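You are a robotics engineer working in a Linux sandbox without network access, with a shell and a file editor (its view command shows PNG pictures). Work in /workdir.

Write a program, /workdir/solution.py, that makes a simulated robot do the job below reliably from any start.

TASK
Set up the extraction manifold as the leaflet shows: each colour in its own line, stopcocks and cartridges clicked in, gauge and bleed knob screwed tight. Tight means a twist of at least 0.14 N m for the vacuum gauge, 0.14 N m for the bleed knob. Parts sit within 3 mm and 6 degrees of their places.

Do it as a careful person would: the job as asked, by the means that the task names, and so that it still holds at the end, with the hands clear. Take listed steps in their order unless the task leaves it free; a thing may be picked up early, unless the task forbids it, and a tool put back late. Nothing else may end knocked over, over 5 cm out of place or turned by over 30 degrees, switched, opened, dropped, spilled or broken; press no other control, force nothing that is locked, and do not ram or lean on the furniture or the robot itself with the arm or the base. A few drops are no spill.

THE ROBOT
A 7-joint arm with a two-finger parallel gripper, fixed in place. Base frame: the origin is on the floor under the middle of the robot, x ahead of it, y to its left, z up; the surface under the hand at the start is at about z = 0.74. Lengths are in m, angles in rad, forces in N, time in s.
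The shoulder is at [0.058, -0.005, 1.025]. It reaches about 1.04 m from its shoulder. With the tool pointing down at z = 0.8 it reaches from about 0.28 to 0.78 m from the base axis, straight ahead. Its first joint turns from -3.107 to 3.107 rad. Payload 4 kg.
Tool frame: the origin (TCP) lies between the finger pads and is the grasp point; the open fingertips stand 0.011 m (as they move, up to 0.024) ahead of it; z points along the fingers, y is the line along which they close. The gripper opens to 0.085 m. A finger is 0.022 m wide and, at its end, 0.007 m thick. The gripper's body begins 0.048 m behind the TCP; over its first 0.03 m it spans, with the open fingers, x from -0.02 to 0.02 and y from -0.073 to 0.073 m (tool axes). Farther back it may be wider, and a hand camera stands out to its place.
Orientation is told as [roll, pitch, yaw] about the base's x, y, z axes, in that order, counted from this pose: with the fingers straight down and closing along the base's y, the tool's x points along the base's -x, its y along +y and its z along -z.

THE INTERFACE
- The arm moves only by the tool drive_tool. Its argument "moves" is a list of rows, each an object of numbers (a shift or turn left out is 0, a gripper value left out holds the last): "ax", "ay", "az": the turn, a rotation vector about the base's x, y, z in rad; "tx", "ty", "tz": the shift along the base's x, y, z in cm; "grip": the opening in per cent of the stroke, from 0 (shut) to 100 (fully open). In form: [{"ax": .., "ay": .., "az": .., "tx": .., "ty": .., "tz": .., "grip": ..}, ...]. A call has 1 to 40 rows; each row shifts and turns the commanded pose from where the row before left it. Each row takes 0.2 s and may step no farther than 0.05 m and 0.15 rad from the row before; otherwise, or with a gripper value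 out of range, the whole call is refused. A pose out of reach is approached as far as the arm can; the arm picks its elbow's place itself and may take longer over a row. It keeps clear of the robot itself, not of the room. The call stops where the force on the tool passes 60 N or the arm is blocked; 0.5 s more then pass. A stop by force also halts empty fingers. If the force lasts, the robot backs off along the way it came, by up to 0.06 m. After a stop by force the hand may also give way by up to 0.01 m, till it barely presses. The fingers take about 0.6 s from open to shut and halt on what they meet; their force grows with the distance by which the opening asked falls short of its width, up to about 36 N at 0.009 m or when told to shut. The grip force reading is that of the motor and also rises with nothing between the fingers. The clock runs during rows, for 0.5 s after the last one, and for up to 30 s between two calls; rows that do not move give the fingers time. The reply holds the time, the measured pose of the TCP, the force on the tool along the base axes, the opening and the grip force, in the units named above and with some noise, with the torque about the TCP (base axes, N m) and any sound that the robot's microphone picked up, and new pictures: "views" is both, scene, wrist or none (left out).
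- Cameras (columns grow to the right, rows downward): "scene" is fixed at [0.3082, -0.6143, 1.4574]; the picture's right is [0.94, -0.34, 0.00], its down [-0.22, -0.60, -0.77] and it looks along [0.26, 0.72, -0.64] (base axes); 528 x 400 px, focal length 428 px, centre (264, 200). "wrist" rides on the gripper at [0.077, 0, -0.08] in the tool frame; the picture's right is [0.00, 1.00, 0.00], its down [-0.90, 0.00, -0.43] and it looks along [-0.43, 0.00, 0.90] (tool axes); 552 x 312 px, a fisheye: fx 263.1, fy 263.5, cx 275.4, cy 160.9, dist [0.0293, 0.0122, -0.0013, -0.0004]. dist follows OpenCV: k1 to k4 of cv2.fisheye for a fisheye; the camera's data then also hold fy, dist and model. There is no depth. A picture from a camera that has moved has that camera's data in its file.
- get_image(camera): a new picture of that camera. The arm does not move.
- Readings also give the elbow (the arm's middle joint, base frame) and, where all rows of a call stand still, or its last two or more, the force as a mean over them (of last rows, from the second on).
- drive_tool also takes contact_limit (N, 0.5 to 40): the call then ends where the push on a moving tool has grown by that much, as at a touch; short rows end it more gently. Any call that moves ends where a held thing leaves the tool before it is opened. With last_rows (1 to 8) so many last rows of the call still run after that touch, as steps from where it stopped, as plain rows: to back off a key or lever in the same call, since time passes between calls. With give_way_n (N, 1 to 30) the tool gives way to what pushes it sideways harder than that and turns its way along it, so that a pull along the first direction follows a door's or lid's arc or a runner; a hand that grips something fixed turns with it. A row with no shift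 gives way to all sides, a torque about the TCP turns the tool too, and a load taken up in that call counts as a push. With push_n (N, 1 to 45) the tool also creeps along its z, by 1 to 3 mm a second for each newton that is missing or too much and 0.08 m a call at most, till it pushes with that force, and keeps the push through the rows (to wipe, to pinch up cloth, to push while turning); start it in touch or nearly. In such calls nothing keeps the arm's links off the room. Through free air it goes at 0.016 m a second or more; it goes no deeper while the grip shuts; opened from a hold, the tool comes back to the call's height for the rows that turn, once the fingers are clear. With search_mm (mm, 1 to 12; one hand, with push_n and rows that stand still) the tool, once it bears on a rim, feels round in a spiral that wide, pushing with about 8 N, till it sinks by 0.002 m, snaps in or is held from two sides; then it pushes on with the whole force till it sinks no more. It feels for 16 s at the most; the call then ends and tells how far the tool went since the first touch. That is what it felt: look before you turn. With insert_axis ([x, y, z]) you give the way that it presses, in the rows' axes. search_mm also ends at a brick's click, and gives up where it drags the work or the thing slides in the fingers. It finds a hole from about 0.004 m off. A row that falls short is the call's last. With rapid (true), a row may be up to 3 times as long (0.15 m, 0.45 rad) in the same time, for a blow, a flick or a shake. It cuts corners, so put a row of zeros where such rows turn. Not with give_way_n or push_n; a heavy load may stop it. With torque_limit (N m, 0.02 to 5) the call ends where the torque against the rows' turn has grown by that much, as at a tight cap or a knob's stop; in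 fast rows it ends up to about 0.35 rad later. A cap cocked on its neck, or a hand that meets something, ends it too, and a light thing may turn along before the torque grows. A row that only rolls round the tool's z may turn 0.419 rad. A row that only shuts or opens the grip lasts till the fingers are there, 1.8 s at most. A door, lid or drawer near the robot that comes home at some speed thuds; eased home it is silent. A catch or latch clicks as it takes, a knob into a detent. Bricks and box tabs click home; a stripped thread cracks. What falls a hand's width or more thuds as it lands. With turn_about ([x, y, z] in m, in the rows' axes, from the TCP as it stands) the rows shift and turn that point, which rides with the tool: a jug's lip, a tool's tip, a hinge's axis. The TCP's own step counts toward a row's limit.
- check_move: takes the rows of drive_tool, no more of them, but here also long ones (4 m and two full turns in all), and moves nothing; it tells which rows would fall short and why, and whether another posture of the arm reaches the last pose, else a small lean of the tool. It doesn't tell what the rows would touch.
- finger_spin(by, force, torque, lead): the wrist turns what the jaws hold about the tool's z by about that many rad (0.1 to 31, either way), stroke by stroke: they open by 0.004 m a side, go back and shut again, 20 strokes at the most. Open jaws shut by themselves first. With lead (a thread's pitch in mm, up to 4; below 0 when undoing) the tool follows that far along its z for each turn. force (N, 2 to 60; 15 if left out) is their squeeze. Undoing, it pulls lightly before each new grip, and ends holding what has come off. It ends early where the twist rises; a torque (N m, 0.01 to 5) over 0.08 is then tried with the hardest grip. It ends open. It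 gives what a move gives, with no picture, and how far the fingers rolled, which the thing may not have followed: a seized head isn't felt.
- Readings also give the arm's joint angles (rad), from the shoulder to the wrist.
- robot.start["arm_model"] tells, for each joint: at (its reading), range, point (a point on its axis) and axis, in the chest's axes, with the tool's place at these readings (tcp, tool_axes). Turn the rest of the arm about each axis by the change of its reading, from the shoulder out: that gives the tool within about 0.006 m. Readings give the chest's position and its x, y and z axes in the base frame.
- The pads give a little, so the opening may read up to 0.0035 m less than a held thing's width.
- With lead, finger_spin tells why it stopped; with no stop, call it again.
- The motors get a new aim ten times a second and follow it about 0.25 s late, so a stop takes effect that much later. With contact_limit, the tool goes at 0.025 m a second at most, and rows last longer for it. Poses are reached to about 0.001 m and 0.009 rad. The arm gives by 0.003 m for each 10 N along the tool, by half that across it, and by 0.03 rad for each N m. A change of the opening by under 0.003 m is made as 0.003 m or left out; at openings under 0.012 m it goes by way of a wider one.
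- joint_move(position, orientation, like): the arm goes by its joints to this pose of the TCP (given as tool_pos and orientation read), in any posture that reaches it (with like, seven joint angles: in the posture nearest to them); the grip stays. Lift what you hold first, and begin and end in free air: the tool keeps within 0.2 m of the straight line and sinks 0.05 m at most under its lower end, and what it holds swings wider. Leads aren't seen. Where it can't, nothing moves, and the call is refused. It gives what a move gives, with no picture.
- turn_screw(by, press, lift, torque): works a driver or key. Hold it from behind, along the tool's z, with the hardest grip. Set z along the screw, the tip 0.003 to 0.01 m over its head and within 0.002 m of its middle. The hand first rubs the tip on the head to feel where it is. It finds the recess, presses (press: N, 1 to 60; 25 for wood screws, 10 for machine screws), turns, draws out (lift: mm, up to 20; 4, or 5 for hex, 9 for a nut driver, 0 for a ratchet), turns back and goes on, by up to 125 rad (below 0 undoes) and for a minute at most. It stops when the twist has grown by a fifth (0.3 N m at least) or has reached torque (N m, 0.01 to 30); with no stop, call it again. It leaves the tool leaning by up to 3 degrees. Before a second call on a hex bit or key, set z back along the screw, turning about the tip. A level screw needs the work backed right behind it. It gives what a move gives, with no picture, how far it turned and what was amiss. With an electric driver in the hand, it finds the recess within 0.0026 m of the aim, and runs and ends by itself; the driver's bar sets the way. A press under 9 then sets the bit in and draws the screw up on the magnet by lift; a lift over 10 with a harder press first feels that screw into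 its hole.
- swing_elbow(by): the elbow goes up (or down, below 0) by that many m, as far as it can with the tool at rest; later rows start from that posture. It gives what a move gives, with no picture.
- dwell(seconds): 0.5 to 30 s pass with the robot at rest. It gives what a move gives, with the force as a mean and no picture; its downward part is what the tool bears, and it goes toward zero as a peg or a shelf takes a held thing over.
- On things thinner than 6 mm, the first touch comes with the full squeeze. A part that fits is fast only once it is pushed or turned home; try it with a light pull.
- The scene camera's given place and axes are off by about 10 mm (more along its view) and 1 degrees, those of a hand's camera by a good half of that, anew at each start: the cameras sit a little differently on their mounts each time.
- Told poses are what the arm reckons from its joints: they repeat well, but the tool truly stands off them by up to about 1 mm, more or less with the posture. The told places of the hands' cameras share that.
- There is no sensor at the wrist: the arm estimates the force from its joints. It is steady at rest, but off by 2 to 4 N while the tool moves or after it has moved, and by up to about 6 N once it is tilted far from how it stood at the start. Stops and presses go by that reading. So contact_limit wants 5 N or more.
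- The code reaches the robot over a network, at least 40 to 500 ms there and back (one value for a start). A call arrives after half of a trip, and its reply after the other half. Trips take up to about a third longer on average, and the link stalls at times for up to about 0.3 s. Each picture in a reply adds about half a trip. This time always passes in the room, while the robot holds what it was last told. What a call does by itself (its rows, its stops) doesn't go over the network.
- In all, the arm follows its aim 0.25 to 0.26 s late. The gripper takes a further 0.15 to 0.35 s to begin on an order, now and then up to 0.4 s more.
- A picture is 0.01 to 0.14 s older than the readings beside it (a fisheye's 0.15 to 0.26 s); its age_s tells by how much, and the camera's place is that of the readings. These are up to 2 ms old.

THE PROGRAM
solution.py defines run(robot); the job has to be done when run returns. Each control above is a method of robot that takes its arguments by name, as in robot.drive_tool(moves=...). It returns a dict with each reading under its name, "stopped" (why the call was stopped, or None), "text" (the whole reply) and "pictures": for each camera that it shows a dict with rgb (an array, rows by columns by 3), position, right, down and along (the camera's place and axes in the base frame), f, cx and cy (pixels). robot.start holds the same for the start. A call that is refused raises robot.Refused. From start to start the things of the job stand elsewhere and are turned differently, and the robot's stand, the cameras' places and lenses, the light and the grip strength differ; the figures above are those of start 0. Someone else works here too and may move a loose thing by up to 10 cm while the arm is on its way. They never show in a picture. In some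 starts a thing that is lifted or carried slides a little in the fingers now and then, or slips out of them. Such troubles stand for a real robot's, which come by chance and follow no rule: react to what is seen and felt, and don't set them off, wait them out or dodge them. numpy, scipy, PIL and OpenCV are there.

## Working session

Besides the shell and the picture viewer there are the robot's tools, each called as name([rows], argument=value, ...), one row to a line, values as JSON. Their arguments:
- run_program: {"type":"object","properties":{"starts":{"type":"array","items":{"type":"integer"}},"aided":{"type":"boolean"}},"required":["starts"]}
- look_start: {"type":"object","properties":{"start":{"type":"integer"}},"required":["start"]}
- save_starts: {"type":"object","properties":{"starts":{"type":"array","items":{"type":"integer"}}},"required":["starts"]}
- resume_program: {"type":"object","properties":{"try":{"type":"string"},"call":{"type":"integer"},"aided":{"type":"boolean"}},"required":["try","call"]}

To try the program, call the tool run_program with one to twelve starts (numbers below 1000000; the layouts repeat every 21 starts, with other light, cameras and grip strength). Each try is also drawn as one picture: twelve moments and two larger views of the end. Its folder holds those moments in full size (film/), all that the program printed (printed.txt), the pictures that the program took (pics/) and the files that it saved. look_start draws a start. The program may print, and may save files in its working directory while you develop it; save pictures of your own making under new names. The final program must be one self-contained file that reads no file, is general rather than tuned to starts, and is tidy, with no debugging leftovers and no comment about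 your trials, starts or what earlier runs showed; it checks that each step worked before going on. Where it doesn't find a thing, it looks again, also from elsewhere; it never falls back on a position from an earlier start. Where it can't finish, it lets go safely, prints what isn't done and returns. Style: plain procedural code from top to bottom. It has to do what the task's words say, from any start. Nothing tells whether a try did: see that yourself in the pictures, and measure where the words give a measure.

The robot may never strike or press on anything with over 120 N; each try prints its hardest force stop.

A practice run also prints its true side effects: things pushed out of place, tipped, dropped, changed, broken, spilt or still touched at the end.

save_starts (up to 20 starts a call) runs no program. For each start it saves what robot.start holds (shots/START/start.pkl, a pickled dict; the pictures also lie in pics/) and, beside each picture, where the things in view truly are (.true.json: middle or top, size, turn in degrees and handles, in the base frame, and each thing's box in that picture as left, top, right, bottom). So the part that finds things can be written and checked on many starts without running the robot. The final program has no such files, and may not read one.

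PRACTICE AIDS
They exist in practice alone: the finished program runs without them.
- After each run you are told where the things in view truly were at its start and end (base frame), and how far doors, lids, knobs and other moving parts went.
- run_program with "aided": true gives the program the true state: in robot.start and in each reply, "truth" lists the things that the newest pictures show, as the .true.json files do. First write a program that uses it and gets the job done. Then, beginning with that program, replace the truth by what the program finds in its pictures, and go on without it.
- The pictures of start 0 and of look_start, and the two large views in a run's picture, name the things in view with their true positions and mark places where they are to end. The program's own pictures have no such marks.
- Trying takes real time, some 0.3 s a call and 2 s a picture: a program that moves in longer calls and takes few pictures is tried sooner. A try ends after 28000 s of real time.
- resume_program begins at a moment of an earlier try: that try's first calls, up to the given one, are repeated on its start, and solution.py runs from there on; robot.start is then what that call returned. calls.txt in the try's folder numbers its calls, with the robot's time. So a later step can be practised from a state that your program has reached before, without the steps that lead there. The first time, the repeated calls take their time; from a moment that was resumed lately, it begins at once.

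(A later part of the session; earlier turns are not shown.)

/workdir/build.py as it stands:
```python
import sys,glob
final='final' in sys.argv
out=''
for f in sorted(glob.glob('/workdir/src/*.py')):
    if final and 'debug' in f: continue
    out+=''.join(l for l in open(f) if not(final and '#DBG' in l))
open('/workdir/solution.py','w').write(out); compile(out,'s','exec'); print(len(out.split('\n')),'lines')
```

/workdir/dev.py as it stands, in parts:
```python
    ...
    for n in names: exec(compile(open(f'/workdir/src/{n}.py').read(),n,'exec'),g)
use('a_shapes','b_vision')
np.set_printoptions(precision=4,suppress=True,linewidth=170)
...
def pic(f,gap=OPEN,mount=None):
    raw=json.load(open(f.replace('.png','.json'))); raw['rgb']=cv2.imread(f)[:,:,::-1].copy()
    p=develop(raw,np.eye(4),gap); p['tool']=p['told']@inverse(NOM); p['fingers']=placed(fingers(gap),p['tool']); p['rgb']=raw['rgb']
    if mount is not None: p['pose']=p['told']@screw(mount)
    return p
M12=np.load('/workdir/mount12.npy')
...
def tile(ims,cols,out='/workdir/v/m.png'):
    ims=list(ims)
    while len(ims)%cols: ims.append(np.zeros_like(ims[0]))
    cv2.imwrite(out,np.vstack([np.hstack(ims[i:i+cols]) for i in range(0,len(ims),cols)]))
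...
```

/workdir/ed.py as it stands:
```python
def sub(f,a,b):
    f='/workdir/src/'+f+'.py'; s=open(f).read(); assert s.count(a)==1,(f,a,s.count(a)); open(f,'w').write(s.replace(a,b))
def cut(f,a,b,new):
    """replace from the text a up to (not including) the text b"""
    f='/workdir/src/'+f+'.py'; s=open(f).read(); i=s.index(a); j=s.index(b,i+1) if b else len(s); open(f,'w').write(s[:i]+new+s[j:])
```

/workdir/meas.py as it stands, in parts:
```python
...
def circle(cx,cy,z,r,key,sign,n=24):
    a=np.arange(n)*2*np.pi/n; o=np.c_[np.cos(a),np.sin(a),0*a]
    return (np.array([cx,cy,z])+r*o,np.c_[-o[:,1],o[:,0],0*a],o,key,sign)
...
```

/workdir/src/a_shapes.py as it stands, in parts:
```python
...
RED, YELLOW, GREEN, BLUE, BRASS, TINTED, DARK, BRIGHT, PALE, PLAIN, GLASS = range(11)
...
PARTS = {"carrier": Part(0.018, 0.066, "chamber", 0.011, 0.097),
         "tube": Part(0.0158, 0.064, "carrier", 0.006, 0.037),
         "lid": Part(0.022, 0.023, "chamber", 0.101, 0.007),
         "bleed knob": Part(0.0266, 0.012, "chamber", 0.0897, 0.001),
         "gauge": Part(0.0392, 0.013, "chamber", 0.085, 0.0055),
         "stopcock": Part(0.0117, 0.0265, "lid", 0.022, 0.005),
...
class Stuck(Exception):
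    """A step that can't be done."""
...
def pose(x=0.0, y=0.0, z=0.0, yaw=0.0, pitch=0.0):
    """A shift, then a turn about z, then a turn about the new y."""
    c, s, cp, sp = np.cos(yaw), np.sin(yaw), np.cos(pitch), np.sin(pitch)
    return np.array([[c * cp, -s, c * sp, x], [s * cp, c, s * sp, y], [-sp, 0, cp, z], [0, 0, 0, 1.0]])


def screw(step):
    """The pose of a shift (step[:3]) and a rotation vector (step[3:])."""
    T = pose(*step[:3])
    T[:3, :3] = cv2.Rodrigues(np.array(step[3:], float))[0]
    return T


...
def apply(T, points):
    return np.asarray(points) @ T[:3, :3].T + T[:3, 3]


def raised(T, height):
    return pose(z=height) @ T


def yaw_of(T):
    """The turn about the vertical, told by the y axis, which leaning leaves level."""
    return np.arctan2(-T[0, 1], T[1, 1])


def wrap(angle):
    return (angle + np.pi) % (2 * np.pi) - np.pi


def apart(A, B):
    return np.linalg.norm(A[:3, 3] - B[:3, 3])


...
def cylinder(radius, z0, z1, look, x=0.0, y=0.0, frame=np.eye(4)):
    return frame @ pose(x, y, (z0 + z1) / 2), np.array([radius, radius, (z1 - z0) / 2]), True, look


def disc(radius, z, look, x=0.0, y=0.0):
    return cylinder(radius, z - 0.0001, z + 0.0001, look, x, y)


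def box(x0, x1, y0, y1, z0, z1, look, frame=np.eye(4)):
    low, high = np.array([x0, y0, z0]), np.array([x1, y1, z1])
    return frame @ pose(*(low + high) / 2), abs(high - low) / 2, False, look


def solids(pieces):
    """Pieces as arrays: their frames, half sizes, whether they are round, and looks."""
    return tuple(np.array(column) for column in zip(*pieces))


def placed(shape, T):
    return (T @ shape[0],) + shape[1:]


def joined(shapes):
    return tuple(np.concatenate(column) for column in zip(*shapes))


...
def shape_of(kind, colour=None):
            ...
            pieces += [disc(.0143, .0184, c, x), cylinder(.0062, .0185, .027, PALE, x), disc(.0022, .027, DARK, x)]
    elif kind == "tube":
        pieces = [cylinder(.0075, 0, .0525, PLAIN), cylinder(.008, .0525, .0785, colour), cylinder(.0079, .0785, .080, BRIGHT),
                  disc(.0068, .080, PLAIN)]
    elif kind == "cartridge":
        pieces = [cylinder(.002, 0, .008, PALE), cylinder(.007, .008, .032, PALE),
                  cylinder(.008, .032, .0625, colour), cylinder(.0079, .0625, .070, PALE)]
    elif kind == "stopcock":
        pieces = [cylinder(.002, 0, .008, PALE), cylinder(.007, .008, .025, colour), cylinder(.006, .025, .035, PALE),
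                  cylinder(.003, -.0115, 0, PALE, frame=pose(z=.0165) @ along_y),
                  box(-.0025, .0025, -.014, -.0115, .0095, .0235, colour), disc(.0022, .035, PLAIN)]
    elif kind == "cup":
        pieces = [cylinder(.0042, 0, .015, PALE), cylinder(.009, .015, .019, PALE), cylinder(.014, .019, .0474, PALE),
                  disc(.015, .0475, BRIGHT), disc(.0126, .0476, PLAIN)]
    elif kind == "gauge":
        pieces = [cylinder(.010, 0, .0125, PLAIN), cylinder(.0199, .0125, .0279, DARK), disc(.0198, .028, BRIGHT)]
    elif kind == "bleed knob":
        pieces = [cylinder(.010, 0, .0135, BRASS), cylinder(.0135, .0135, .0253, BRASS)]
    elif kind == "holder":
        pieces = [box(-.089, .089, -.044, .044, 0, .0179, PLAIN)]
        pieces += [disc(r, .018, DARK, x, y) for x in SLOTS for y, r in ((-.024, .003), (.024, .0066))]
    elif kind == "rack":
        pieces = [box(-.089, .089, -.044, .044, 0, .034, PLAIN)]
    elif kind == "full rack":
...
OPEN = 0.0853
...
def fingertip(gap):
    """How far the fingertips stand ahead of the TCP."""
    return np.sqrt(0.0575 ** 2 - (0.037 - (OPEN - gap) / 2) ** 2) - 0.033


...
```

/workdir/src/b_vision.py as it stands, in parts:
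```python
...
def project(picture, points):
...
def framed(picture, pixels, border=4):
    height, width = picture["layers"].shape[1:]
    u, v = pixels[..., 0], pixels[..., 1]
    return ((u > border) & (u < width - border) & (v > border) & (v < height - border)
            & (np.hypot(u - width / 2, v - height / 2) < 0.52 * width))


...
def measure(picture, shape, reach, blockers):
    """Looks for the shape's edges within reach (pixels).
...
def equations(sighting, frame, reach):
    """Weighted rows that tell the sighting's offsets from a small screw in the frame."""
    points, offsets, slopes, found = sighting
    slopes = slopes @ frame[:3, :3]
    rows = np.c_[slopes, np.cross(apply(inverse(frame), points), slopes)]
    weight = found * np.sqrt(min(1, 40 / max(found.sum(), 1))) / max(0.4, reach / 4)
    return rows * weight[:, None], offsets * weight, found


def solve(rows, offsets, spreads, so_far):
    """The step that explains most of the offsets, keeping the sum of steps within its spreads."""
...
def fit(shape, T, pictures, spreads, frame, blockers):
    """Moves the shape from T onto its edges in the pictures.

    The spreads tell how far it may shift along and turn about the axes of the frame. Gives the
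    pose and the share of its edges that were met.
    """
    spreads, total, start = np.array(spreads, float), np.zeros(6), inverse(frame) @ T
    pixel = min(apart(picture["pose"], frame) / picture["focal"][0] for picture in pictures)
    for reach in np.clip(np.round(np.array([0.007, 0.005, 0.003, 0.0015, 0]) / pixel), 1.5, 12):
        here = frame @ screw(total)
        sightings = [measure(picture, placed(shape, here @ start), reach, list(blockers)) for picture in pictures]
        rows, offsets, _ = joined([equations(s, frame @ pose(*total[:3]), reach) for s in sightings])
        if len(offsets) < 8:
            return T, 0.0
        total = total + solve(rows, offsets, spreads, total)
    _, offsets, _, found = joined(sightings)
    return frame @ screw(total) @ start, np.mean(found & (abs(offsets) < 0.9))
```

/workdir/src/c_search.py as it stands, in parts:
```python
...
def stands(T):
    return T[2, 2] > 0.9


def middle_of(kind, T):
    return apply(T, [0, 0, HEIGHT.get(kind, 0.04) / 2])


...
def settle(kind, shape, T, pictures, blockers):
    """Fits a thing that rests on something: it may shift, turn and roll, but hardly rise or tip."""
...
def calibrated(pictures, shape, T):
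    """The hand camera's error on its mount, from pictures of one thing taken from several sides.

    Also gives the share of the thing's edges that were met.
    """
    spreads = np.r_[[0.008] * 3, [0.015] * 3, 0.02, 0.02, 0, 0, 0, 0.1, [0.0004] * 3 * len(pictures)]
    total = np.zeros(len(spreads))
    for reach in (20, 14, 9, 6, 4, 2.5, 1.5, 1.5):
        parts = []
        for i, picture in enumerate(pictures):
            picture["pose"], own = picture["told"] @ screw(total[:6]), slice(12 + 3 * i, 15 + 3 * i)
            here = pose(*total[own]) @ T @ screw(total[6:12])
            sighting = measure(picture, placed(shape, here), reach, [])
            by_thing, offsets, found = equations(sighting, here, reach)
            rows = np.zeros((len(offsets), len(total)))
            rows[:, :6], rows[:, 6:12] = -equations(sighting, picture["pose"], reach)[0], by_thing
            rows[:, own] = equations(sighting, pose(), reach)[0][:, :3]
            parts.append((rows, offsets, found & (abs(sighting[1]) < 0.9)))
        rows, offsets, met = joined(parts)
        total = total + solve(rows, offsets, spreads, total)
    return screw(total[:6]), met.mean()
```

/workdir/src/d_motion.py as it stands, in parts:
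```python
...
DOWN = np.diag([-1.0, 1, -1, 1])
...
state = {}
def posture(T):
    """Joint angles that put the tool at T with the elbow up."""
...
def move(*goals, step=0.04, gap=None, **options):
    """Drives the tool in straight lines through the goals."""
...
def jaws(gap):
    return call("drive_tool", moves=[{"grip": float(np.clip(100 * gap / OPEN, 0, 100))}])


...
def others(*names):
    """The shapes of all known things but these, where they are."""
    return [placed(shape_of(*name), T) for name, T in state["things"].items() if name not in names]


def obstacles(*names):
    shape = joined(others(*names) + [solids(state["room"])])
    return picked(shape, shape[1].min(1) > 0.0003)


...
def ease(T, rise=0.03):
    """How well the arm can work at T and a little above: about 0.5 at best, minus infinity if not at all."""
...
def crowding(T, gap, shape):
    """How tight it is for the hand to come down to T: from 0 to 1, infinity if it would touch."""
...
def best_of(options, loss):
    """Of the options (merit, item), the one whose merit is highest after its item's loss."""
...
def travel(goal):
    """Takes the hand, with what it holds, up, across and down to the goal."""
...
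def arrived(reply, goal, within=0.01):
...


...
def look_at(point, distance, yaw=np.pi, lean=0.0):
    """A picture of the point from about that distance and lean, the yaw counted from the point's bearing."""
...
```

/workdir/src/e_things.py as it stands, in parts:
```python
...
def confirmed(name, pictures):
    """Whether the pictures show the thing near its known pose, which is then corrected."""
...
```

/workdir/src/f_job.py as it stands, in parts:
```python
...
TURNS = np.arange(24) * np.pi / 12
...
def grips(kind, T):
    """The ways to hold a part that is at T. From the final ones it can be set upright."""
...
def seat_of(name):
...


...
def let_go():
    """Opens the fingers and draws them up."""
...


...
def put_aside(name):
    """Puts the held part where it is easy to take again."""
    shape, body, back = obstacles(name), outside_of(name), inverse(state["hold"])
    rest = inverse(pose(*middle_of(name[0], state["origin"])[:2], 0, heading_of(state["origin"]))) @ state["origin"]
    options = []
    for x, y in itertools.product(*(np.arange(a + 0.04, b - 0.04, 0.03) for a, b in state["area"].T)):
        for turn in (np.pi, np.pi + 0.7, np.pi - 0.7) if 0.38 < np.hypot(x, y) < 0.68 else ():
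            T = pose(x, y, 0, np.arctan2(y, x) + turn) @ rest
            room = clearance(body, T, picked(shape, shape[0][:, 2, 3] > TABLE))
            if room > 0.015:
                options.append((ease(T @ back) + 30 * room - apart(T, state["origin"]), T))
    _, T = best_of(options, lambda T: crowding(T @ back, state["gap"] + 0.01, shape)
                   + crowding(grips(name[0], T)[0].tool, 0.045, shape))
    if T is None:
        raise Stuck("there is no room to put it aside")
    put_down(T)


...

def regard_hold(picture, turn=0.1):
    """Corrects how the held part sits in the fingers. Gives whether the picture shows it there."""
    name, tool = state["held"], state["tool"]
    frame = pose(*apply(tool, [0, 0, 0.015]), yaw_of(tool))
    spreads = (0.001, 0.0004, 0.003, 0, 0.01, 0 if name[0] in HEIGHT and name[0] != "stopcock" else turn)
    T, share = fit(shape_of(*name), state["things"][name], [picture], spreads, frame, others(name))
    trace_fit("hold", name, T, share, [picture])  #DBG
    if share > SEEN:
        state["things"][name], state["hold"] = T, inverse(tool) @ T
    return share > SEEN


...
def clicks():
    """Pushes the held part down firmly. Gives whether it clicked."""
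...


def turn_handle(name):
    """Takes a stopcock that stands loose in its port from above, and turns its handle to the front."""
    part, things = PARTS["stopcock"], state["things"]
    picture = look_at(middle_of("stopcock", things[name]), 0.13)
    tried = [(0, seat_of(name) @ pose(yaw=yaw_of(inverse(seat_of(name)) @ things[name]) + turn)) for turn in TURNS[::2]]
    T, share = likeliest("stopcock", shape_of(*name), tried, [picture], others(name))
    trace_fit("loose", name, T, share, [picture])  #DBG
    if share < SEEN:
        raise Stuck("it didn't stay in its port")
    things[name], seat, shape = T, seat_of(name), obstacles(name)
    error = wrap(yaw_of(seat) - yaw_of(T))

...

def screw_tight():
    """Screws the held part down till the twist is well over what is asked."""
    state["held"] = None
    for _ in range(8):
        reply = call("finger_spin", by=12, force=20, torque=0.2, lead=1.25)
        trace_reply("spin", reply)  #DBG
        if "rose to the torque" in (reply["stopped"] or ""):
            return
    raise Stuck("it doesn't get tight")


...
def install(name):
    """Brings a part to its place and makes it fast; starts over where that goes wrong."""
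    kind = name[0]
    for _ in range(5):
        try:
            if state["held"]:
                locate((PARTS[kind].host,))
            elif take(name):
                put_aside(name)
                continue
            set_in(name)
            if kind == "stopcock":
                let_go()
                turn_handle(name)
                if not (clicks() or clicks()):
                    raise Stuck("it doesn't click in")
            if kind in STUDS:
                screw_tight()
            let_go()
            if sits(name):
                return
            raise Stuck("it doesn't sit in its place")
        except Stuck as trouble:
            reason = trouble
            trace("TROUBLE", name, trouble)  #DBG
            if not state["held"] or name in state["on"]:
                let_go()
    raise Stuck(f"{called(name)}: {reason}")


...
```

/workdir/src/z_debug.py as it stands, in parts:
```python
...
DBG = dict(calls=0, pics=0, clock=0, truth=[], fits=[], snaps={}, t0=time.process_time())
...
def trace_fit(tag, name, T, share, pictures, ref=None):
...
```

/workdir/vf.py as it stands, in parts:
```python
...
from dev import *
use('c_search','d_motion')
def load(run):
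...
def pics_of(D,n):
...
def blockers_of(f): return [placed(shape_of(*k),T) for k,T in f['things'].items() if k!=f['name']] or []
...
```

```bash
cd /workdir; cat > t13.py <<'EOF'
from vf import *
D=load('021'); ims=[]
for n,k in ((97,0),(101,0),(103,0),(95,0)):
    f=D['fits'][n]; p=pics_of(D,n)[k]; T=f['T']; c=project(p,apply(T,[0,0,.02])); r=np.linalg.norm(project(p,apply(T,[0,0,.02])+.027*p['pose'][:3,0])-c)
    s=320/(2*r); A=np.array([[s,0,160-s*c[0]],[0,s,160-s*c[1]]]); im=cv2.warpAffine(p['rgb'][:,:,::-1].copy(),A,(320,320),flags=cv2.INTER_CUBIC); ims.append(im)
for f in sorted(glob.glob('runs/00[46]_start12/pics/*wrist.png')):
    p=pic(f,OPEN,M12); P0=np.array([.4325,-.092,.755]); c=project(p,P0); d=np.linalg.norm(p['pose'][:3,3]-P0); el=np.degrees(np.arcsin((p['pose'][2,3]-.755)/d))
    if framed(p,c,40) and d<.22 and el<50 and len(ims)<8:
        r=np.linalg.norm(project(p,P0+.027*p['pose'][:3,0])-c); s=320/(2*r); A=np.array([[s,0,160-s*c[0]],[0,s,160-s*c[1]]]); ims.append(cv2.warpAffine(p['rgb'][:,:,::-1].copy(),A,(320,320),flags=cv2.INTER_CUBIC))
tile(ims,4)
EOF
python3 t13.py
```

```text
(no output)
```

View /workdir/v/m.png

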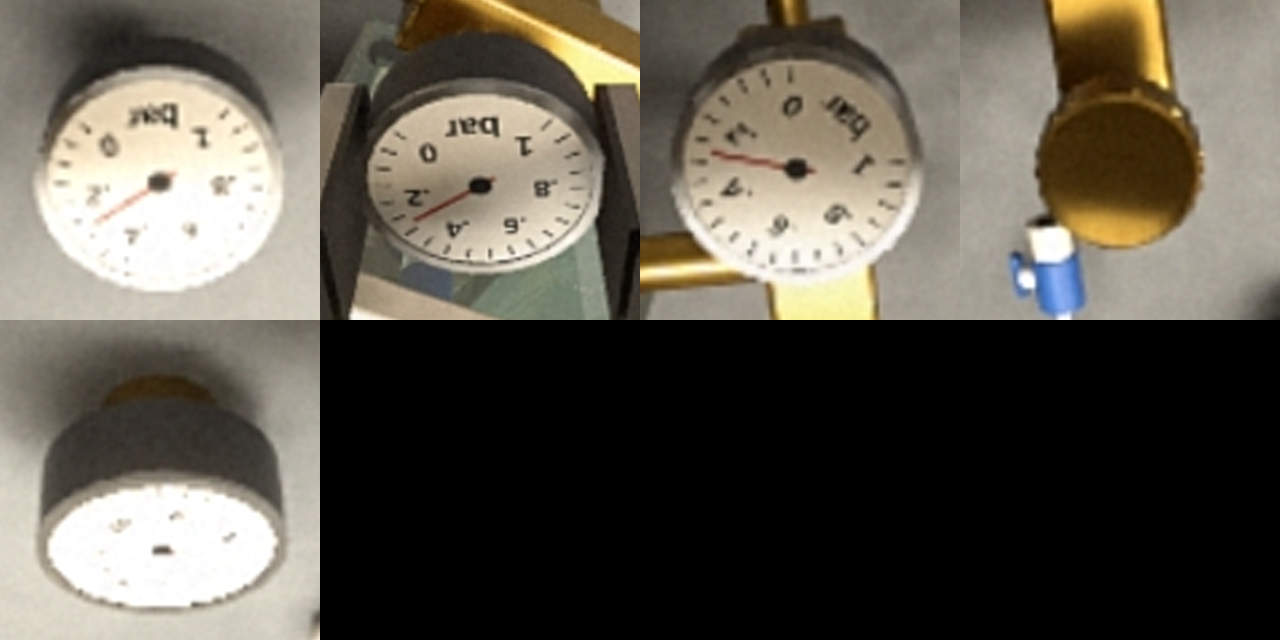

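```bash
cd /workdir; python3 - <<'EOF'
from ed import *
sub('a_shapes','''[cylinder(.010, 0, .0125, PLAIN), cylinder(.0199, .0125, .0279, DARK), disc(.0198, .028, BRIGHT)]''',
'''[cylinder(.010, 0, .0125, PLAIN), cylinder(.0199, .0125, .025, DARK), cylinder(.020, .025, .0279, PLAIN),
                  disc(.0185, .028, BRIGHT), disc(.0016, .0285, DARK)]''')
sub('a_shapes','box(-.0025, .0025, -.014, -.0115, .0095, .0235, colour)','box(-.002, .002, -.014, -.0115, .0095, .0235, colour)')
cut('b_vision','''    The spreads tell how far it may''',None,'''    The spreads tell how far it may shift along and turn about the axes of the frame; besides, all
    edges may show a little too far out or in. Gives the pose and the share of its edges that were met.
    """
    spreads, total, start = np.r_[spreads, 0.3], np.zeros(7), inverse(frame) @ T
    pixel = min(apart(picture["pose"], frame) / picture["focal"][0] for picture in pictures)
    for reach in np.clip(np.round(np.array([0.007, 0.005, 0.003, 0.0015, 0]) / pixel), 1.5, 12):
        here = frame @ screw(total[:6])
        sightings = [measure(picture, placed(shape, here @ start), reach, blockers) for picture in pictures]
        rows, offsets, weights = joined([equations(s, frame @ pose(*total[:3]), reach) for s in sightings])
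        if len(offsets) < 8:
            return T, 0.0
        total[6] = 0
        total = total + solve(np.c_[rows, weights], offsets, spreads, total)
    _, offsets, _, found = joined(sightings)
    return frame @ screw(total[:6]) @ start, np.mean(found & (abs(offsets) < 0.9))
''')
sub('b_vision','''    """Weighted rows that tell the sighting's offsets from a small screw in the frame."""''','''    """Weighted rows that tell the sighting's offsets from a small screw in the frame, and the weights."""''')
sub('b_vision','return rows * weight[:, None], offsets * weight, found','return rows * weight[:, None], offsets * weight, weight')
sub('c_search','by_thing, offsets, found = equations','by_thing, offsets, _ = equations')
sub('c_search','found & (abs(sighting[1]) < 0.9)','sighting[3] & (abs(sighting[1]) < 0.9)')
EOF
cat > tune.py <<'EOF'
from vf import *
def refit(f,ps,shape):
    name=f['name']; p=ps[0]; B=blockers_of(f)
    if f['tag']=='hold':
        frame=pose(*apply(p['tool'],[0,0,.015]),yaw_of(p['tool']))
        T,sh=fit(shape,f['T'],ps,(0.001,0.0004,0.003,0,0.01,.1*(name[0]=='stopcock')),frame,B)
    else: T,sh=settle(name[0],shape,f['T'],ps,B)
    _,o,_,fo=joined([measure(q,placed(shape,T),1.5,B) for q in ps])
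    return T,sh,np.mean(fo*np.exp(-(o/.7)**2)) if len(o) else 0
def tune(make,params,items,step=.0003,rounds=2):
    def score(ps): return np.mean([refit(f,pp,solids(make(f['name'],*ps)))[2] for f,pp in items])
    best=score(params); print('start',round(best,3))
    for r in range(rounds):
        for i in range(len(params)):
            for s in (step,-step):
                ok=False
                while True:
                    q=list(params); q[i]+=s; v=score(q)
                    if v>best+.002: best,params,ok=v,q,True
                    else: break
                if ok: break
        print(round(best,3),np.round(params,4).tolist(),flush=True)
    return params
def items_of(runs,kind,tags=('confirm','hold','sits'),least=.3,every=1):
    out=[]
    for r in runs:
        D=load(r); out+=[(D,n) for n,f in enumerate(D['fits']) if f['name'][0]==kind and f['tag'] in tags and f['share']>least]
    return [(D['fits'][n],pics_of(D,n)[:1]) for D,n in out[::every]]
EOF
cat > t14.py <<'EOF'
from tune import *
it=items_of(['021'],'gauge')
tune(lambda n,a,b,c,d,e,g:[cylinder(.010,0,.0125,PLAIN),cylinder(a,b,c,DARK),cylinder(a+.0001,c,.0279,PLAIN),disc(d,.028,BRIGHT),disc(e,g,DARK)],[.0199,.0125,.025,.0185,.0016,.0285],it)
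it=items_of(['021'],'bleed knob')
tune(lambda n,a,b,c,d:[cylinder(a,0,b,BRASS),cylinder(c,b,d,BRASS)],[.010,.0135,.0135,.0253],it)
ay=pose(yaw=np.pi/2,pitch=np.pi/2)
it=[(f,p) for f,p in items_of(['021'],'stopcock',('confirm','hold'),.48) if not stands(f['T']) or abs(p[0]['tool'][2,2])<.8]; print(len(it))
tune(lambda n,r,z0,z1,h,w,y0,y1,l0,l1,s:[cylinder(.002,0,z0,PALE),cylinder(r,z0,z1,n[1]),cylinder(h,z1,.035,PALE),cylinder(s,y0,0,PALE,frame=pose(z=.0165)@ay),box(-w,w,y1,y0,l0,l1,n[1]),disc(.0022,.035,PLAIN)],[.007,.008,.025,.006,.002,-.0115,-.014,.0095,.0235,.003],it[::2],rounds=1)
EOF
time python3 t14.py
```

```text
start 0.472
0.542 [0.0196, 0.0119, 0.025, 0.0182, 0.0019, 0.0282]
0.571 [0.0193, 0.0122, 0.025, 0.0182, 0.0019, 0.0282]
start 0.559
0.576 [0.0103, 0.0138, 0.0135, 0.0253]
0.576 [0.0103, 0.0138, 0.0135, 0.0253]
26
start 0.529
0.603 [0.0067, 0.008, 0.0247, 0.006, 0.002, -0.0112, -0.014, 0.0098, 0.0235, 0.003]
real	0m8.904s
user	0m8.861s
sys	0m0.177s
```

```bash
cd /workdir; python3 - <<'EOF'
from ed import *
sub('a_shapes','''cylinder(.0199, .0125, .025, DARK), cylinder(.020, .025, .0279, PLAIN),
                  disc(.0185, .028, BRIGHT), disc(.0016, .0285, DARK)]''','''cylinder(.0195, .0123, .025, DARK), cylinder(.0197, .025, .0279, PLAIN),
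                  disc(.0182, .028, BRIGHT), disc(.0019, .0283, DARK)]''')
sub('a_shapes','cylinder(.007, .008, .025, colour), cylinder(.006, .025, .035, PALE)','cylinder(.0068, .008, .0248, colour), cylinder(.006, .0248, .035, PALE)')
sub('f_job','''if 0.38 < np.hypot(x, y) < 0.68 else ():''','''if 0.4 < np.hypot(x, y) < 0.75 else ():''')
sub('f_job','''                options.append((ease(T @ back) + 30 * room - apart(T, state["origin"]), T))''',
'''                options.append((ease(T @ back) + ease(grips(name[0], T)[0].tool, 0.06) + 30 * room - apart(T, state["origin"]), T))''')
cut('f_job','def turn_handle(name)','def screw_tight','''def handle_error(name):
    """How far a stopcock in its port has to be turned for its handle to face the front.

    The handle shows best from behind it on either side, against the white lid.
    """
    things, shape, point = state["things"], shape_of(*name), middle_of("stopcock", seat_of(name))
    behind = yaw_of(things[name]) - np.pi / 2 - np.arctan2(point[1], point[0])
    pictures = [look_at(point, 0.15, behind + side, -0.1) for side in (1.1, -1.1)]
    if not (confirmed(("lid",), pictures) and confirmed(name, pictures)):
        raise Stuck("it didn't stay in its port")

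    def agreement(turn):
        turned = placed(shape, things[name] @ pose(yaw=turn))
        _, offsets, _, found = joined([measure(picture, turned, 1.5, others(name)) for picture in pictures])
        return np.sum(found * np.exp(-offsets ** 2) - 0.3)

    rough = max(np.arange(-np.pi, np.pi, 0.06), key=agreement)
    things[name] = things[name] @ pose(yaw=max(rough + np.arange(-0.06, 0.061, 0.01), key=agreement))
    trace_fit("handle", name, things[name], 1, pictures, seat_of(name))  #DBG
    return wrap(yaw_of(seat_of(name)) - yaw_of(things[name]))


def click_stopcock(name):
    """Turns a stopcock that stands loose in its port till its handle faces the front, and clicks it in."""
    part = PARTS["stopcock"]

    def above(yaw):
        return pose(*apply(seat_of(name), [0, 0, part.level]), yaw) @ DOWN @ pose(z=-fingertip(part.width))

    def sweep(yaw):
        return posture(above(yaw + error))[6] - posture(above(yaw))[6]

    for _ in range(4):
        error, shape = handle_error(name), obstacles(name)
        _, first = best_of([(ease(above(yaw)) + ease(above(yaw + error)) - 0.2 * abs(sweep(yaw)), yaw) for yaw in TURNS],
                           lambda yaw: crowding(above(yaw), part.width + 0.011, shape))
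        if first is None:
            raise Stuck("there is no room to turn it")
        jaws(part.width + 0.011)
        travel(raised(above(first), 0.025))
        arrived(move(above(first), step=0.005, contact_limit=8), above(first), 0.003)
        jaws(0)
        state.update(held=name, hold=inverse(state["tool"]) @ seat_of(name) @ pose(yaw=-error))
        move(*[above(first + share * sweep(first)) for share in (0.25, 0.5, 0.75, 1)][0 if abs(error) > 0.1 else 3:])
        if abs(error) < 0.1 and clicks():
            return
        let_go()
    raise Stuck("it doesn't click in")


''')
sub('f_job','''                turn_handle(name)
                if not (clicks() or clicks()):
                    raise Stuck("it doesn't click in")
''','''                click_stopcock(name)
''')
sub('f_job','''    kind = name[0]
    for _ in range(5):''','''    kind, reason = name[0], "there is no hold from which to set it in"
    for _ in range(6):''')
sub('f_job','def regard_hold(picture, turn=0.1)','def regard_hold(picture)')
sub('f_job','else turn)','else 0.1)')
EOF
python3 build.py
```

```text
1389 lines
```

run_program(starts=[12,1,2,4], aided=true)

```text
start 12: the program ran to its end; ended at 485 s after 209 calls; force stops 0; side effects: none; picture: runs/022_start12/film.png
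truly, at the start (base frame, m): glass vacuum chamber middle [0.571, 0.087, 0.794], turned -87.0 degrees; tube carrier middle [0.388, 0.322, 0.783], turned -175.0 degrees; chamber lid middle [0.394, 0.138, 0.76], turned -106.0 degrees; collection tube middle [0.645, 0.336, 0.784], turned -84.0 degrees; sample cup middle [0.406, -0.2, 0.764], turned 138.0 degrees; collection tube middle [0.636, 0.428, 0.784], turned -84.0 degrees; sample cup middle [0.69, -0.212, 0.764], turned 96.0 degrees; collection tube middle [0.65, 0.291, 0.784], turned -84.0 degrees; sample cup middle [0.632, -0.33, 0.764], turned -104.0 degrees; collection tube middle [0.641, 0.382, 0.784], turned -84.0 degrees; sample cup middle [0.383, -0.312, 0.764], turned 156.0 degrees; stopcock middle [0.523, -0.257, 0.746], turned -150.0 degrees; sorbent cartridge middle [0.602, 0.286, 0.779], turned -84.0 degrees; stopcock middle [0.694, -0.089, 0.746], turned 36.0 degrees; sorbent cartridge middle [0.597, 0.332, 0.779], turned -84.0 degrees; stopcock middle [0.484, -0.268, 0.746], turned 55.0 degrees
truly, at the end (base frame, m): glass vacuum chamber middle [0.571, 0.087, 0.794], turned -87.0 degrees; tube carrier middle [0.559, 0.119, 0.794], turned -88.0 degrees; chamber lid middle [0.394, 0.138, 0.76], turned -106.0 degrees; collection tube middle [0.556, 0.192, 0.797], turned -57.0 degrees; sample cup middle [0.406, -0.2, 0.764], turned 138.0 degrees; collection tube middle [0.557, 0.151, 0.797], turned -58.0 degrees; sample cup middle [0.69, -0.212, 0.764], turned 96.0 degrees; collection tube middle [0.561, 0.088, 0.797], turned -27.0 degrees; sample cup middle [0.632, -0.33, 0.764], turned -104.0 degrees; collection tube middle [0.562, 0.048, 0.797], turned -27.0 degrees; sample cup middle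 [0.383, -0.312, 0.764], turned 156.0 degrees; stopcock middle [0.523, -0.257, 0.746], turned -150.0 degrees; sorbent cartridge middle [0.602, 0.286, 0.779], turned -84.0 degrees; stopcock middle [0.694, -0.089, 0.746], turned 36.0 degrees; sorbent cartridge middle [0.597, 0.332, 0.779], turned -84.0 degrees; stopcock middle [0.484, -0.268, 0.746], turned 55.0 degrees
.83 d -0.2,-0.6,-0.5 r -0.2,0.0,0.0 T:0.9,0.7,0.6 tilt1
[164 392s cpu41]   seat tube3 left 0.1 F [-1.4, 0.8, 2.2] touch
[170 404s cpu41]   confirm #65 carrier 0.94 d -0.1,-0.3,0.0 r 0.0,-0.0,0.1 T:0.4,0.8,-0.0 0.6deg
[170 404s cpu41]   sits #66 tube3 0.59 d -0.1,0.8,0.4 r 0.3,0.3,-0.0 T:0.8,0.5,0.4 tilt1
[170 404s cpu41] STEP lid
[172 407s cpu41]   confirm #67 lid 0.96 d -0.1,-0.5,0.0 r 0.0,0.0,-0.0 T:-0.6,0.0,0.5 0.5deg
[172 407s cpu41] grip ('lid',) (15, False) 0.418
[175 412s cpu41]   confirm #68 lid 0.92 d -0.1,0.1,0.0 r 0.0,0.0,0.0 T:-0.7,0.1,0.5 0.6deg
[179 418s cpu41]   grasp lid gap 0.0216 force 42.000 off [-0.29  0.41  0.35]
[183 425s cpu41]   confirm #69 chamber 0.00 d 0.0,0.0,0.0 r 0.0,0.0,0.0 T:-0.2,1.1,0.0 0.4deg
[183 425s cpu41] TROUBLE ('lid',) the chamber isn't where it was
[185 430s cpu41]   confirm #70 chamber 0.73 d 2.8,0.6,0.0 r 0.0,0.0,-0.8 T:2.1,1.5,0.0 -0.4deg
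[187 435s cpu41]   confirm #71 chamber 0.00 d 0.0,0.0,0.0 r 0.0,0.0,0.0 T:2.1,1.5,0.0 -0.4deg
[187 435s cpu41] TROUBLE ('lid',) the chamber isn't where it was
[189 440s cpu42]   confirm #72 chamber 0.70 d -0.7,-0.5,0.0 r 0.0,0.0,0.2 T:1.5,1.1,0.0 -0.2deg
[191 445s cpu42]   confirm #73 chamber 0.00 d 0.0,0.0,0.0 r 0.0,0.0,0.0 T:1.5,1.1,0.0 -0.2deg
[191 445s cpu42] TROUBLE ('lid',) the chamber isn't where it was
[193 450s cpu42]   confirm #74 chamber 0.74 d 0.1,0.7,0.0 r 0.0,0.0,0.0 T:1.6,1.8,0.0 -0.2deg
[195 455s cpu42]   confirm #75 chamber 0.00 d 0.0,0.0,0.0 r 0.0,0.0,0.0 T:1.6,1.8,0.0 -0.2deg
[195 455s cpu42] TROUBLE ('lid',) the chamber isn't where it was
[197 460s cpu42]   confirm #76 chamber 0.71 d 0.1,-0.1,0.0 r 0.0,0.0,-0.1 T:1.6,1.6,0.0 -0.3deg
[199 465s cpu42]   confirm #77 chamber 0.00 d 0.0,0.0,0.0 r 0.0,0.0,0.0 T:1.6,1.6,0.0 -0.3deg
[199 465s cpu42] TROUBLE ('lid',) the chamber isn't where it was
[201 470s cpu42]   confirm #78 chamber 0.74 d 0.7,-0.2,0.0 r 0.0,0.0,-0.2 T:2.3,1.4,0.0 -0.5deg
[203 475s cpu42]   confirm #79 chamber 0.00 d 0.0,0.0,0.0 r 0.0,0.0,-0.0 T:2.3,1.4,0.0 -0.5deg
[203 475s cpu42] TROUBLE ('lid',) the chamber isn't where it was
Stopped at: lid: the chamber isn't where it was. Not done: lid, bleed knob, gauge, stopcock of the red line, stopcock of the yellow line, stopcock of the green line, stopcock of the blue line, cartridge of the red line, cartridge of the yellow line, cartridge of the green line, cartridge of the blue line, cup of the red line, cup of the yellow line, cup of the green line, cup of the blue line.
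[208 485s cpu42] END pics 60

start 1: the program ran to its end; ended at 206 s after 83 calls; force stops 0; side effects: none; picture: runs/022_start1/film.png
truly, at the start (base frame, m): glass vacuum chamber middle [0.625, 0.134, 0.794], turned 93.0 degrees; tube carrier middle [0.423, 0.336, 0.783], turned 97.0 degrees; chamber lid middle [0.414, 0.141, 0.76], turned 16.0 degrees; collection tube middle [0.671, 0.412, 0.784], turned -79.0 degrees; sample cup middle [0.43, -0.087, 0.764], turned 36.0 degrees; collection tube middle [0.653, 0.502, 0.784], turned -79.0 degrees; sample cup middle [0.516, -0.172, 0.764], turned 167.0 degrees; collection tube middle [0.68, 0.367, 0.784], turned -79.0 degrees; sample cup middle [0.638, -0.277, 0.764], turned -160.0 degrees; collection tube middle [0.662, 0.457, 0.784], turned -79.0 degrees; sample cup middle [0.598, -0.373, 0.764], turned 24.0 degrees; stopcock middle [0.659, -0.029, 0.746], turned 47.0 degrees; sorbent cartridge middle [0.633, 0.358, 0.779], turned -79.0 degrees; stopcock middle [0.534, -0.096, 0.746], turned 26.0 degrees; sorbent cartridge middle [0.624, 0.403, 0.779], turned -79.0 degrees; stopcock middle [0.439, -0.002, 0.746], turned -59.0 degrees
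truly, at the end (base frame, m): glass vacuum chamber middle [0.625, 0.134, 0.794], turned 93.0 degrees; tube carrier middle [0.423, 0.336, 0.783], turned 97.0 degrees; chamber lid middle [0.414, 0.141, 0.76], turned 16.0 degrees; collection tube middle [0.671, 0.412, 0.784], turned -79.0 degrees; sample cup middle [0.43, -0.087, 0.764], turned 36.0 degrees; collection tube middle [0.653, 0.502, 0.784], turned -79.0 degrees; sample cup middle [0.516, -0.172, 0.764], turned 167.0 degrees; collection tube middle [0.68, 0.367, 0.784], turned -79.0 degrees; sample cup middle [0.638, -0.277, 0.764], turned -160.0 degrees; collection tube middle [0.662, 0.457, 0.784], turned -79.0 degrees; sample cup middle [0.598, -0.373, 0.764], turned 24.0 degrees; stopcock middle [0.659, -0.029, 0.746], turned 47.0 degrees; sorbent cartridge middle [0.633, 0.358, 0.779], turned -79.0 degrees; stopcock middle [0.534, -0.096, 0.746], turned 26.0 degrees; sorbent cartridge middle [0.624, 0.403, 0.779], turned -79.0 degrees; stopcock middle [0.439, -0.002, 0.746], turned -59.0 degrees
 0.44, 0.31, 0.18]]
[45 154s cpu37] cartridge (3, 2, 0, 1) [[0.19, 0.25, 0.25, 0.55], [0.19, 0.25, 0.66, 0.19], [0.42, 0.25, 0.25, 0.2], [0.19, 0.45, 0.25, 0.2]]
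[45 154s cpu37] STEP carrier
[47 160s cpu37]   confirm #27 carrier 0.96 d -0.0,0.2,0.0 r 0.0,0.0,-0.1 T:1.0,0.6,0.0 -0.1deg
[47 160s cpu37] grip ('carrier',) (13, False) 0.490
[50 164s cpu37]   confirm #28 carrier 0.93 d 0.1,-0.1,0.0 r 0.0,0.0,0.1 T:1.1,0.4,0.0 -0.0deg
[54 170s cpu37]   grasp carrier gap 0.0175 force 33.000 off [0.2  0.07 0.3 ]
[58 176s cpu37]   confirm #29 chamber 0.27 d -0.8,-0.3,0.0 r 0.0,0.0,0.1 T:-1.6,-1.3,0.0 0.6deg
[58 176s cpu37] TROUBLE ('carrier',) the chamber isn't where it was
[60 178s cpu37]   confirm #30 chamber 0.78 d 2.3,0.6,0.0 r 0.0,0.0,0.3 T:1.3,-0.4,0.0 0.8deg
[62 180s cpu37]   confirm #31 chamber 0.23 d -2.5,-1.0,0.0 r 0.0,0.0,-0.1 T:-1.1,-1.4,0.0 0.7deg
[62 180s cpu37] TROUBLE ('carrier',) the chamber isn't where it was
[64 182s cpu37]   confirm #32 chamber 0.79 d -0.0,0.1,0.0 r 0.0,0.0,0.0 T:1.3,-0.3,0.0 0.9deg
[66 184s cpu37]   confirm #33 chamber 0.25 d -3.0,-1.2,0.0 r 0.0,0.0,-0.1 T:-1.6,-1.5,0.0 0.7deg
[66 184s cpu37] TROUBLE ('carrier',) the chamber isn't where it was
[68 187s cpu38]   confirm #34 chamber 0.79 d 2.7,1.3,0.0 r 0.0,0.0,1.2 T:3.4,0.7,0.0 2.0deg
[70 189s cpu38]   confirm #35 chamber 0.23 d -5.8,-2.6,0.0 r 0.0,0.0,-1.2 T:-1.7,-1.6,0.0 0.8deg
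[70 189s cpu38] TROUBLE ('carrier',) the chamber isn't where it was
[72 191s cpu38]   confirm #36 chamber 0.79 d -1.9,-0.8,0.0 r 0.0,0.0,-0.7 T:1.9,0.1,0.0 1.3deg
[74 193s cpu38]   confirm #37 chamber 0.26 d -4.0,-2.1,0.0 r 0.0,0.0,-0.6 T:-1.8,-1.8,0.0 0.7deg
[74 193s cpu38] TROUBLE ('carrier',) the chamber isn't where it was
[76 195s cpu38]   confirm #38 chamber 0.92 d -0.5,-0.4,0.0 r 0.0,0.0,-0.2 T:1.6,-0.2,0.0 1.1deg
[78 197s cpu38]   confirm #39 chamber 0.23 d -3.4,-1.6,0.0 r 0.0,0.0,-0.4 T:-1.6,-1.7,0.0 0.6deg
[78 197s cpu38] TROUBLE ('carrier',) the chamber isn't where it was
Stopped at: carrier: the chamber isn't where it was. Not done: carrier, tube of the red line, tube of the yellow line, tube of the green line, tube of the blue line, lid, bleed knob, gauge, stopcock of the red line, stopcock of the yellow line, stopcock of the green line, stopcock of the blue line, cartridge of the red line, cartridge of the yellow line, cartridge of the green line, cartridge of the blue line, cup of the red line, cup of the yellow line, cup of the green line, cup of the blue line.
[83 206s cpu38] END pics 35

start 2: the program ran to its end; ended at 591 s after 279 calls; force stops 0; side effects: none; picture: runs/022_start2/film.png
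truly, at the start (base frame, m): glass vacuum chamber middle [0.637, 0.107, 0.794], turned -91.0 degrees; tube carrier middle [0.449, 0.374, 0.783], turned -165.0 degrees; chamber lid middle [0.437, 0.128, 0.76], turned -177.0 degrees; collection tube middle [0.677, 0.361, 0.784], turned -102.0 degrees; sample cup middle [0.432, -0.022, 0.764], turned 119.0 degrees; collection tube middle [0.696, 0.451, 0.784], turned -102.0 degrees; sample cup middle [0.485, -0.269, 0.764], turned -14.0 degrees; collection tube middle [0.668, 0.316, 0.784], turned -102.0 degrees; sample cup middle [0.711, -0.341, 0.764], turned -29.0 degrees; collection tube middle [0.687, 0.406, 0.784], turned -102.0 degrees; sample cup middle [0.541, -0.362, 0.764], turned -110.0 degrees; stopcock middle [0.597, -0.09, 0.746], turned -176.0 degrees; sorbent cartridge middle [0.621, 0.325, 0.779], turned -102.0 degrees; stopcock middle [0.5, -0.214, 0.746], turned 149.0 degrees; sorbent cartridge middle [0.63, 0.37, 0.779], turned -102.0 degrees; stopcock middle [0.713, -0.243, 0.746], turned -35.0 degrees
truly, at the end (base frame, m): glass vacuum chamber middle [0.637, 0.107, 0.794], turned -91.0 degrees; tube carrier middle [0.629, 0.14, 0.794], turned -91.0 degrees; chamber lid middle [0.437, 0.128, 0.76], turned -177.0 degrees; collection tube middle [0.629, 0.212, 0.797], turned -60.0 degrees; sample cup middle [0.432, -0.022, 0.764], turned 119.0 degrees; collection tube middle [0.629, 0.172, 0.797], turned -60.0 degrees; sample cup middle [0.485, -0.269, 0.764], turned -14.0 degrees; collection tube middle [0.629, 0.108, 0.797], turned -45.0 degrees; sample cup middle [0.711, -0.341, 0.764], turned -29.0 degrees; collection tube middle [0.629, 0.068, 0.797], turned -45.0 degrees; sample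 cup middle [0.541, -0.362, 0.764], turned -110.0 degrees; stopcock middle [0.597, -0.09, 0.746], turned -176.0 degrees; sorbent cartridge middle [0.621, 0.325, 0.779], turned -102.0 degrees; stopcock middle [0.5, -0.214, 0.746], turned 149.0 degrees; sorbent cartridge middle [0.63, 0.37, 0.779], turned -102.0 degrees; sorbent cartridge middle [0.649, 0.46, 0.779], turned -102.0 degrees
 d 0.2,-0.6,-1.2 r -0.0,0.0,-0.0 T:0.7,-0.3,-0.5
[235 485s cpu41]   seat tube3 left -0.9 F [0.1, -0.8, 1.4] touch
[241 496s cpu42]   confirm #94 carrier 0.84 d 0.2,-0.5,0.0 r 0.0,0.0,0.2 T:0.7,-1.3,-0.0 0.7deg
[241 496s cpu42]   sits #95 tube3 0.42 d 0.8,1.6,-0.3 r 0.2,0.1,0.0 T:1.2,0.1,-0.2
[241 496s cpu42] STEP lid
[243 499s cpu42]   confirm #96 lid 0.73 d 0.1,-0.2,0.0 r 0.0,0.0,-0.3 T:0.3,-0.7,0.5 -0.1deg
[243 499s cpu42] grip ('lid',) (13, False) 0.468
[246 502s cpu42]   confirm #97 lid 0.77 d 0.0,-0.1,0.0 r 0.0,0.0,0.0 T:0.3,-0.8,0.5 -0.0deg
[250 508s cpu42]   grasp lid gap 0.0216 force 35.400 off [-0.6   0.38 -0.05]
[254 516s cpu42]   confirm #98 chamber 0.00 d 0.0,0.0,0.0 r 0.0,0.0,0.0 T:1.0,-0.8,0.0 0.6deg
[254 516s cpu42] TROUBLE ('lid',) the chamber isn't where it was
[256 523s cpu42]   confirm #99 chamber 0.70 d 0.6,0.1,0.0 r 0.0,0.0,-0.2 T:1.5,-0.8,0.0 0.4deg
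[258 529s cpu42]   confirm #100 chamber 0.00 d 0.0,0.0,0.0 r 0.0,0.0,-0.0 T:1.5,-0.8,0.0 0.4deg
[258 529s cpu42] TROUBLE ('lid',) the chamber isn't where it was
[260 535s cpu42]   confirm #101 chamber 0.71 d 0.9,0.0,0.0 r 0.0,0.0,-0.3 T:2.2,-0.8,0.0 0.1deg
[262 541s cpu42]   confirm #102 chamber 0.00 d 0.0,0.0,0.0 r 0.0,0.0,-0.0 T:2.2,-0.8,0.0 0.1deg
[262 541s cpu42] TROUBLE ('lid',) the chamber isn't where it was
[264 547s cpu42]   confirm #103 chamber 0.70 d -0.7,-0.0,0.0 r 0.0,0.0,0.3 T:1.7,-0.8,0.0 0.4deg
[266 554s cpu42]   confirm #104 chamber 0.00 d 0.0,0.0,0.0 r 0.0,0.0,-0.0 T:1.7,-0.8,0.0 0.4deg
[266 554s cpu42] TROUBLE ('lid',) the chamber isn't where it was
[268 560s cpu43]   confirm #105 chamber 0.65 d 0.0,-0.0,0.0 r 0.0,0.0,-0.0 T:1.7,-0.8,0.0 0.3deg
[270 566s cpu43]   confirm #106 chamber 0.00 d 0.0,0.0,0.0 r 0.0,0.0,-0.0 T:1.7,-0.8,0.0 0.3deg
[270 566s cpu43] TROUBLE ('lid',) the chamber isn't where it was
[272 572s cpu43]   confirm #107 chamber 0.70 d 0.7,0.4,0.0 r 0.0,0.0,-0.2 T:2.2,-0.4,0.0 0.1deg
[274 578s cpu43]   confirm #108 chamber 0.00 d 0.0,0.0,0.0 r 0.0,0.0,0.0 T:2.2,-0.4,0.0 0.1deg
[274 578s cpu43] TROUBLE ('lid',) the chamber isn't where it was
Stopped at: lid: the chamber isn't where it was. Not done: lid, bleed knob, gauge, stopcock of the red line, stopcock of the yellow line, stopcock of the green line, stopcock of the blue line, cartridge of the red line, cartridge of the yellow line, cartridge of the green line, cartridge of the blue line, cup of the red line, cup of the yellow line, cup of the green line, cup of the blue line.
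[279 591s cpu43] END pics 84

start 4: the program ran to its end; ended at 486 s after 227 calls; force stops 0; side effects: none; picture: runs/022_start4/film.png
truly, at the start (base frame, m): glass vacuum chamber middle [0.656, 0.146, 0.794], turned -82.0 degrees; tube carrier middle [0.422, 0.274, 0.783], turned -179.0 degrees; chamber lid middle [0.437, 0.12, 0.76], turned 157.0 degrees; collection tube middle [0.57, 0.419, 0.784], turned -88.0 degrees; sample cup middle [0.731, -0.202, 0.764], turned -35.0 degrees; collection tube middle [0.566, 0.511, 0.784], turned -88.0 degrees; sample cup middle [0.456, -0.039, 0.764], turned 49.0 degrees; collection tube middle [0.572, 0.373, 0.784], turned -88.0 degrees; sample cup middle [0.544, -0.065, 0.764], turned -40.0 degrees; collection tube middle [0.568, 0.465, 0.784], turned -88.0 degrees; sample cup middle [0.544, -0.166, 0.764], turned -130.0 degrees; stopcock middle [0.625, -0.281, 0.746], turned 29.0 degrees; sorbent cartridge middle [0.524, 0.371, 0.779], turned -88.0 degrees; stopcock middle [0.501, -0.109, 0.746], turned 26.0 degrees; sorbent cartridge middle [0.522, 0.417, 0.779], turned -88.0 degrees; stopcock middle [0.56, -0.316, 0.746], turned -143.0 degrees
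truly, at the end (base frame, m): glass vacuum chamber middle [0.656, 0.146, 0.794], turned -82.0 degrees; tube carrier middle [0.641, 0.177, 0.794], turned -82.0 degrees; chamber lid middle [0.438, 0.119, 0.76], turned 157.0 degrees; collection tube middle [0.63, 0.248, 0.797], turned -51.0 degrees; sample cup middle [0.731, -0.202, 0.764], turned -35.0 degrees; collection tube middle [0.637, 0.208, 0.797], turned -6.0 degrees; sample cup middle [0.456, -0.039, 0.764], turned 49.0 degrees; collection tube middle [0.646, 0.145, 0.797], turned -21.0 degrees; sample cup middle [0.544, -0.065, 0.764], turned -40.0 degrees; collection tube middle [0.652, 0.106, 0.797], turned -36.0 degrees; sample cup middle [0.544, -0.166, 0.764], turned -130.0 degrees; stopcock middle [0.625, -0.281, 0.746], turned 29.0 degrees; stopcock middle [0.501, -0.109, 0.746], turned 26.0 degrees; stopcock middle [0.56, -0.316, 0.746], turned -143.0 degrees; stopcock middle [0.673, -0.276, 0.746], turned -2.0 degrees; vacuum gauge middle [0.475, -0.208, 0.754], turned 19.0 degrees
0.1,0.5 -0.1deg
[188 377s cpu40]   grasp lid gap 0.0215 force 30.500 off [ 0.39 -0.3  -0.25]
[192 387s cpu40]   confirm #70 chamber 0.00 d 0.0,0.0,0.0 r 0.0,0.0,-0.0 T:0.5,0.6,0.0 0.6deg
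[192 387s cpu40] TROUBLE ('lid',) the chamber isn't where it was
[194 395s cpu41]   confirm #71 chamber 0.85 d -0.1,0.2,0.0 r 0.0,0.0,0.1 T:0.4,0.8,0.0 0.8deg
[196 402s cpu41]   confirm #72 chamber 0.56 d -0.8,-0.3,0.0 r 0.0,0.0,-0.0 T:-0.4,0.5,0.0 0.7deg
[196 402s cpu41]   hold #73 lid 0.72 d 0.0,-0.2,0.6 r 0.0,0.0,-0.1 T:-0.1,0.3,0.9 -0.5deg
[198 404s cpu41]   confirm #74 chamber 0.00 d 0.0,0.0,0.0 r 0.0,0.0,0.0 T:-0.4,0.5,0.0 0.7deg
[198 404s cpu41] TROUBLE ('lid',) the chamber isn't where it was
[201 413s cpu41]   confirm #75 chamber 0.90 d 0.4,0.3,0.0 r 0.0,0.0,0.1 T:0.1,0.8,0.0 0.8deg
[203 421s cpu41]   confirm #76 chamber 0.12 d -1.0,4.5,0.0 r 0.0,0.0,-0.1 T:-1.0,5.3,0.0 0.7deg
[203 421s cpu41] TROUBLE ('lid',) the chamber isn't where it was
[205 428s cpu41]   confirm #77 chamber 0.92 d -0.1,-0.2,0.0 r 0.0,0.0,0.1 T:-0.0,0.7,0.0 0.9deg
[207 436s cpu41]   confirm #78 chamber 1.00 d 0.2,-0.2,0.0 r 0.0,0.0,-0.3 T:0.0,0.4,0.0 0.6deg
[207 436s cpu41]   hold #79 lid 0.70 d 0.1,0.0,-0.3 r 0.0,0.0,0.1 T:-0.7,0.4,0.2 0.2deg
[209 438s cpu41]   confirm #80 chamber 0.00 d 0.0,0.0,0.0 r 0.0,0.0,-0.0 T:0.0,0.4,0.0 0.6deg
[209 438s cpu41] TROUBLE ('lid',) the chamber isn't where it was
[212 447s cpu41]   confirm #81 chamber 0.92 d -0.4,-0.1,0.0 r 0.0,0.0,0.3 T:-0.2,0.3,0.0 0.9deg
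[214 454s cpu42]   confirm #82 chamber 0.00 d 0.0,0.0,0.0 r 0.0,0.0,-0.0 T:-0.2,0.3,0.0 0.9deg
[214 454s cpu42] TROUBLE ('lid',) the chamber isn't where it was
[216 462s cpu42]   confirm #83 chamber 0.85 d 0.4,0.2,0.0 r 0.0,0.0,-0.1 T:0.2,0.5,0.0 0.8deg
[218 470s cpu42]   confirm #84 chamber 1.00 d 1.3,0.0,0.0 r 0.0,0.0,-0.7 T:1.2,0.4,0.0 0.1deg
[218 470s cpu42]   hold #85 lid 0.70 d 0.0,0.0,0.2 r 0.0,0.0,0.0 T:-0.2,0.5,0.1 0.1deg
[220 472s cpu42]   confirm #86 chamber 0.00 d 0.0,0.0,0.0 r 0.0,0.0,-0.0 T:1.2,0.4,0.0 0.1deg
[220 472s cpu42] TROUBLE ('lid',) the chamber isn't where it was
Stopped at: lid: the chamber isn't where it was. Not done: lid, bleed knob, gauge, stopcock of the red line, stopcock of the yellow line, stopcock of the green line, stopcock of the blue line, cartridge of the red line, cartridge of the yellow line, cartridge of the green line, cartridge of the blue line, cup of the red line, cup of the yellow line, cup of the green line, cup of the blue line.
[226 486s cpu42] END pics 64
```

```bash
cd /workdir; python3 - <<'EOF'
from vf import *
ims=[]
for run,ns in (('022_start1',(29,30,34)),('022_start4',(70,72,75))):
    D=load(run)
    for n in ns:
        f=D['fits'][n]; p=pics_of(D,n)[0]; pts,o,_,fo=measure(p,placed(shape_of('chamber'),f['T']),1.5,blockers_of(f))
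        im=p['rgb'][:,:,::-1].copy(); im=cv2.resize(im,None,fx=1.15,fy=1.15,interpolation=cv2.INTER_CUBIC)
        for u,g in zip(project(p,pts)*1.15,fo&(abs(o)<.9)): cv2.circle(im,tuple(u.round().astype(int).tolist()),1,(255,255,0) if g else (255,0,255),-1)
        ims.append(im)
tile(ims,2)
EOF
```

```text
(no output)
```

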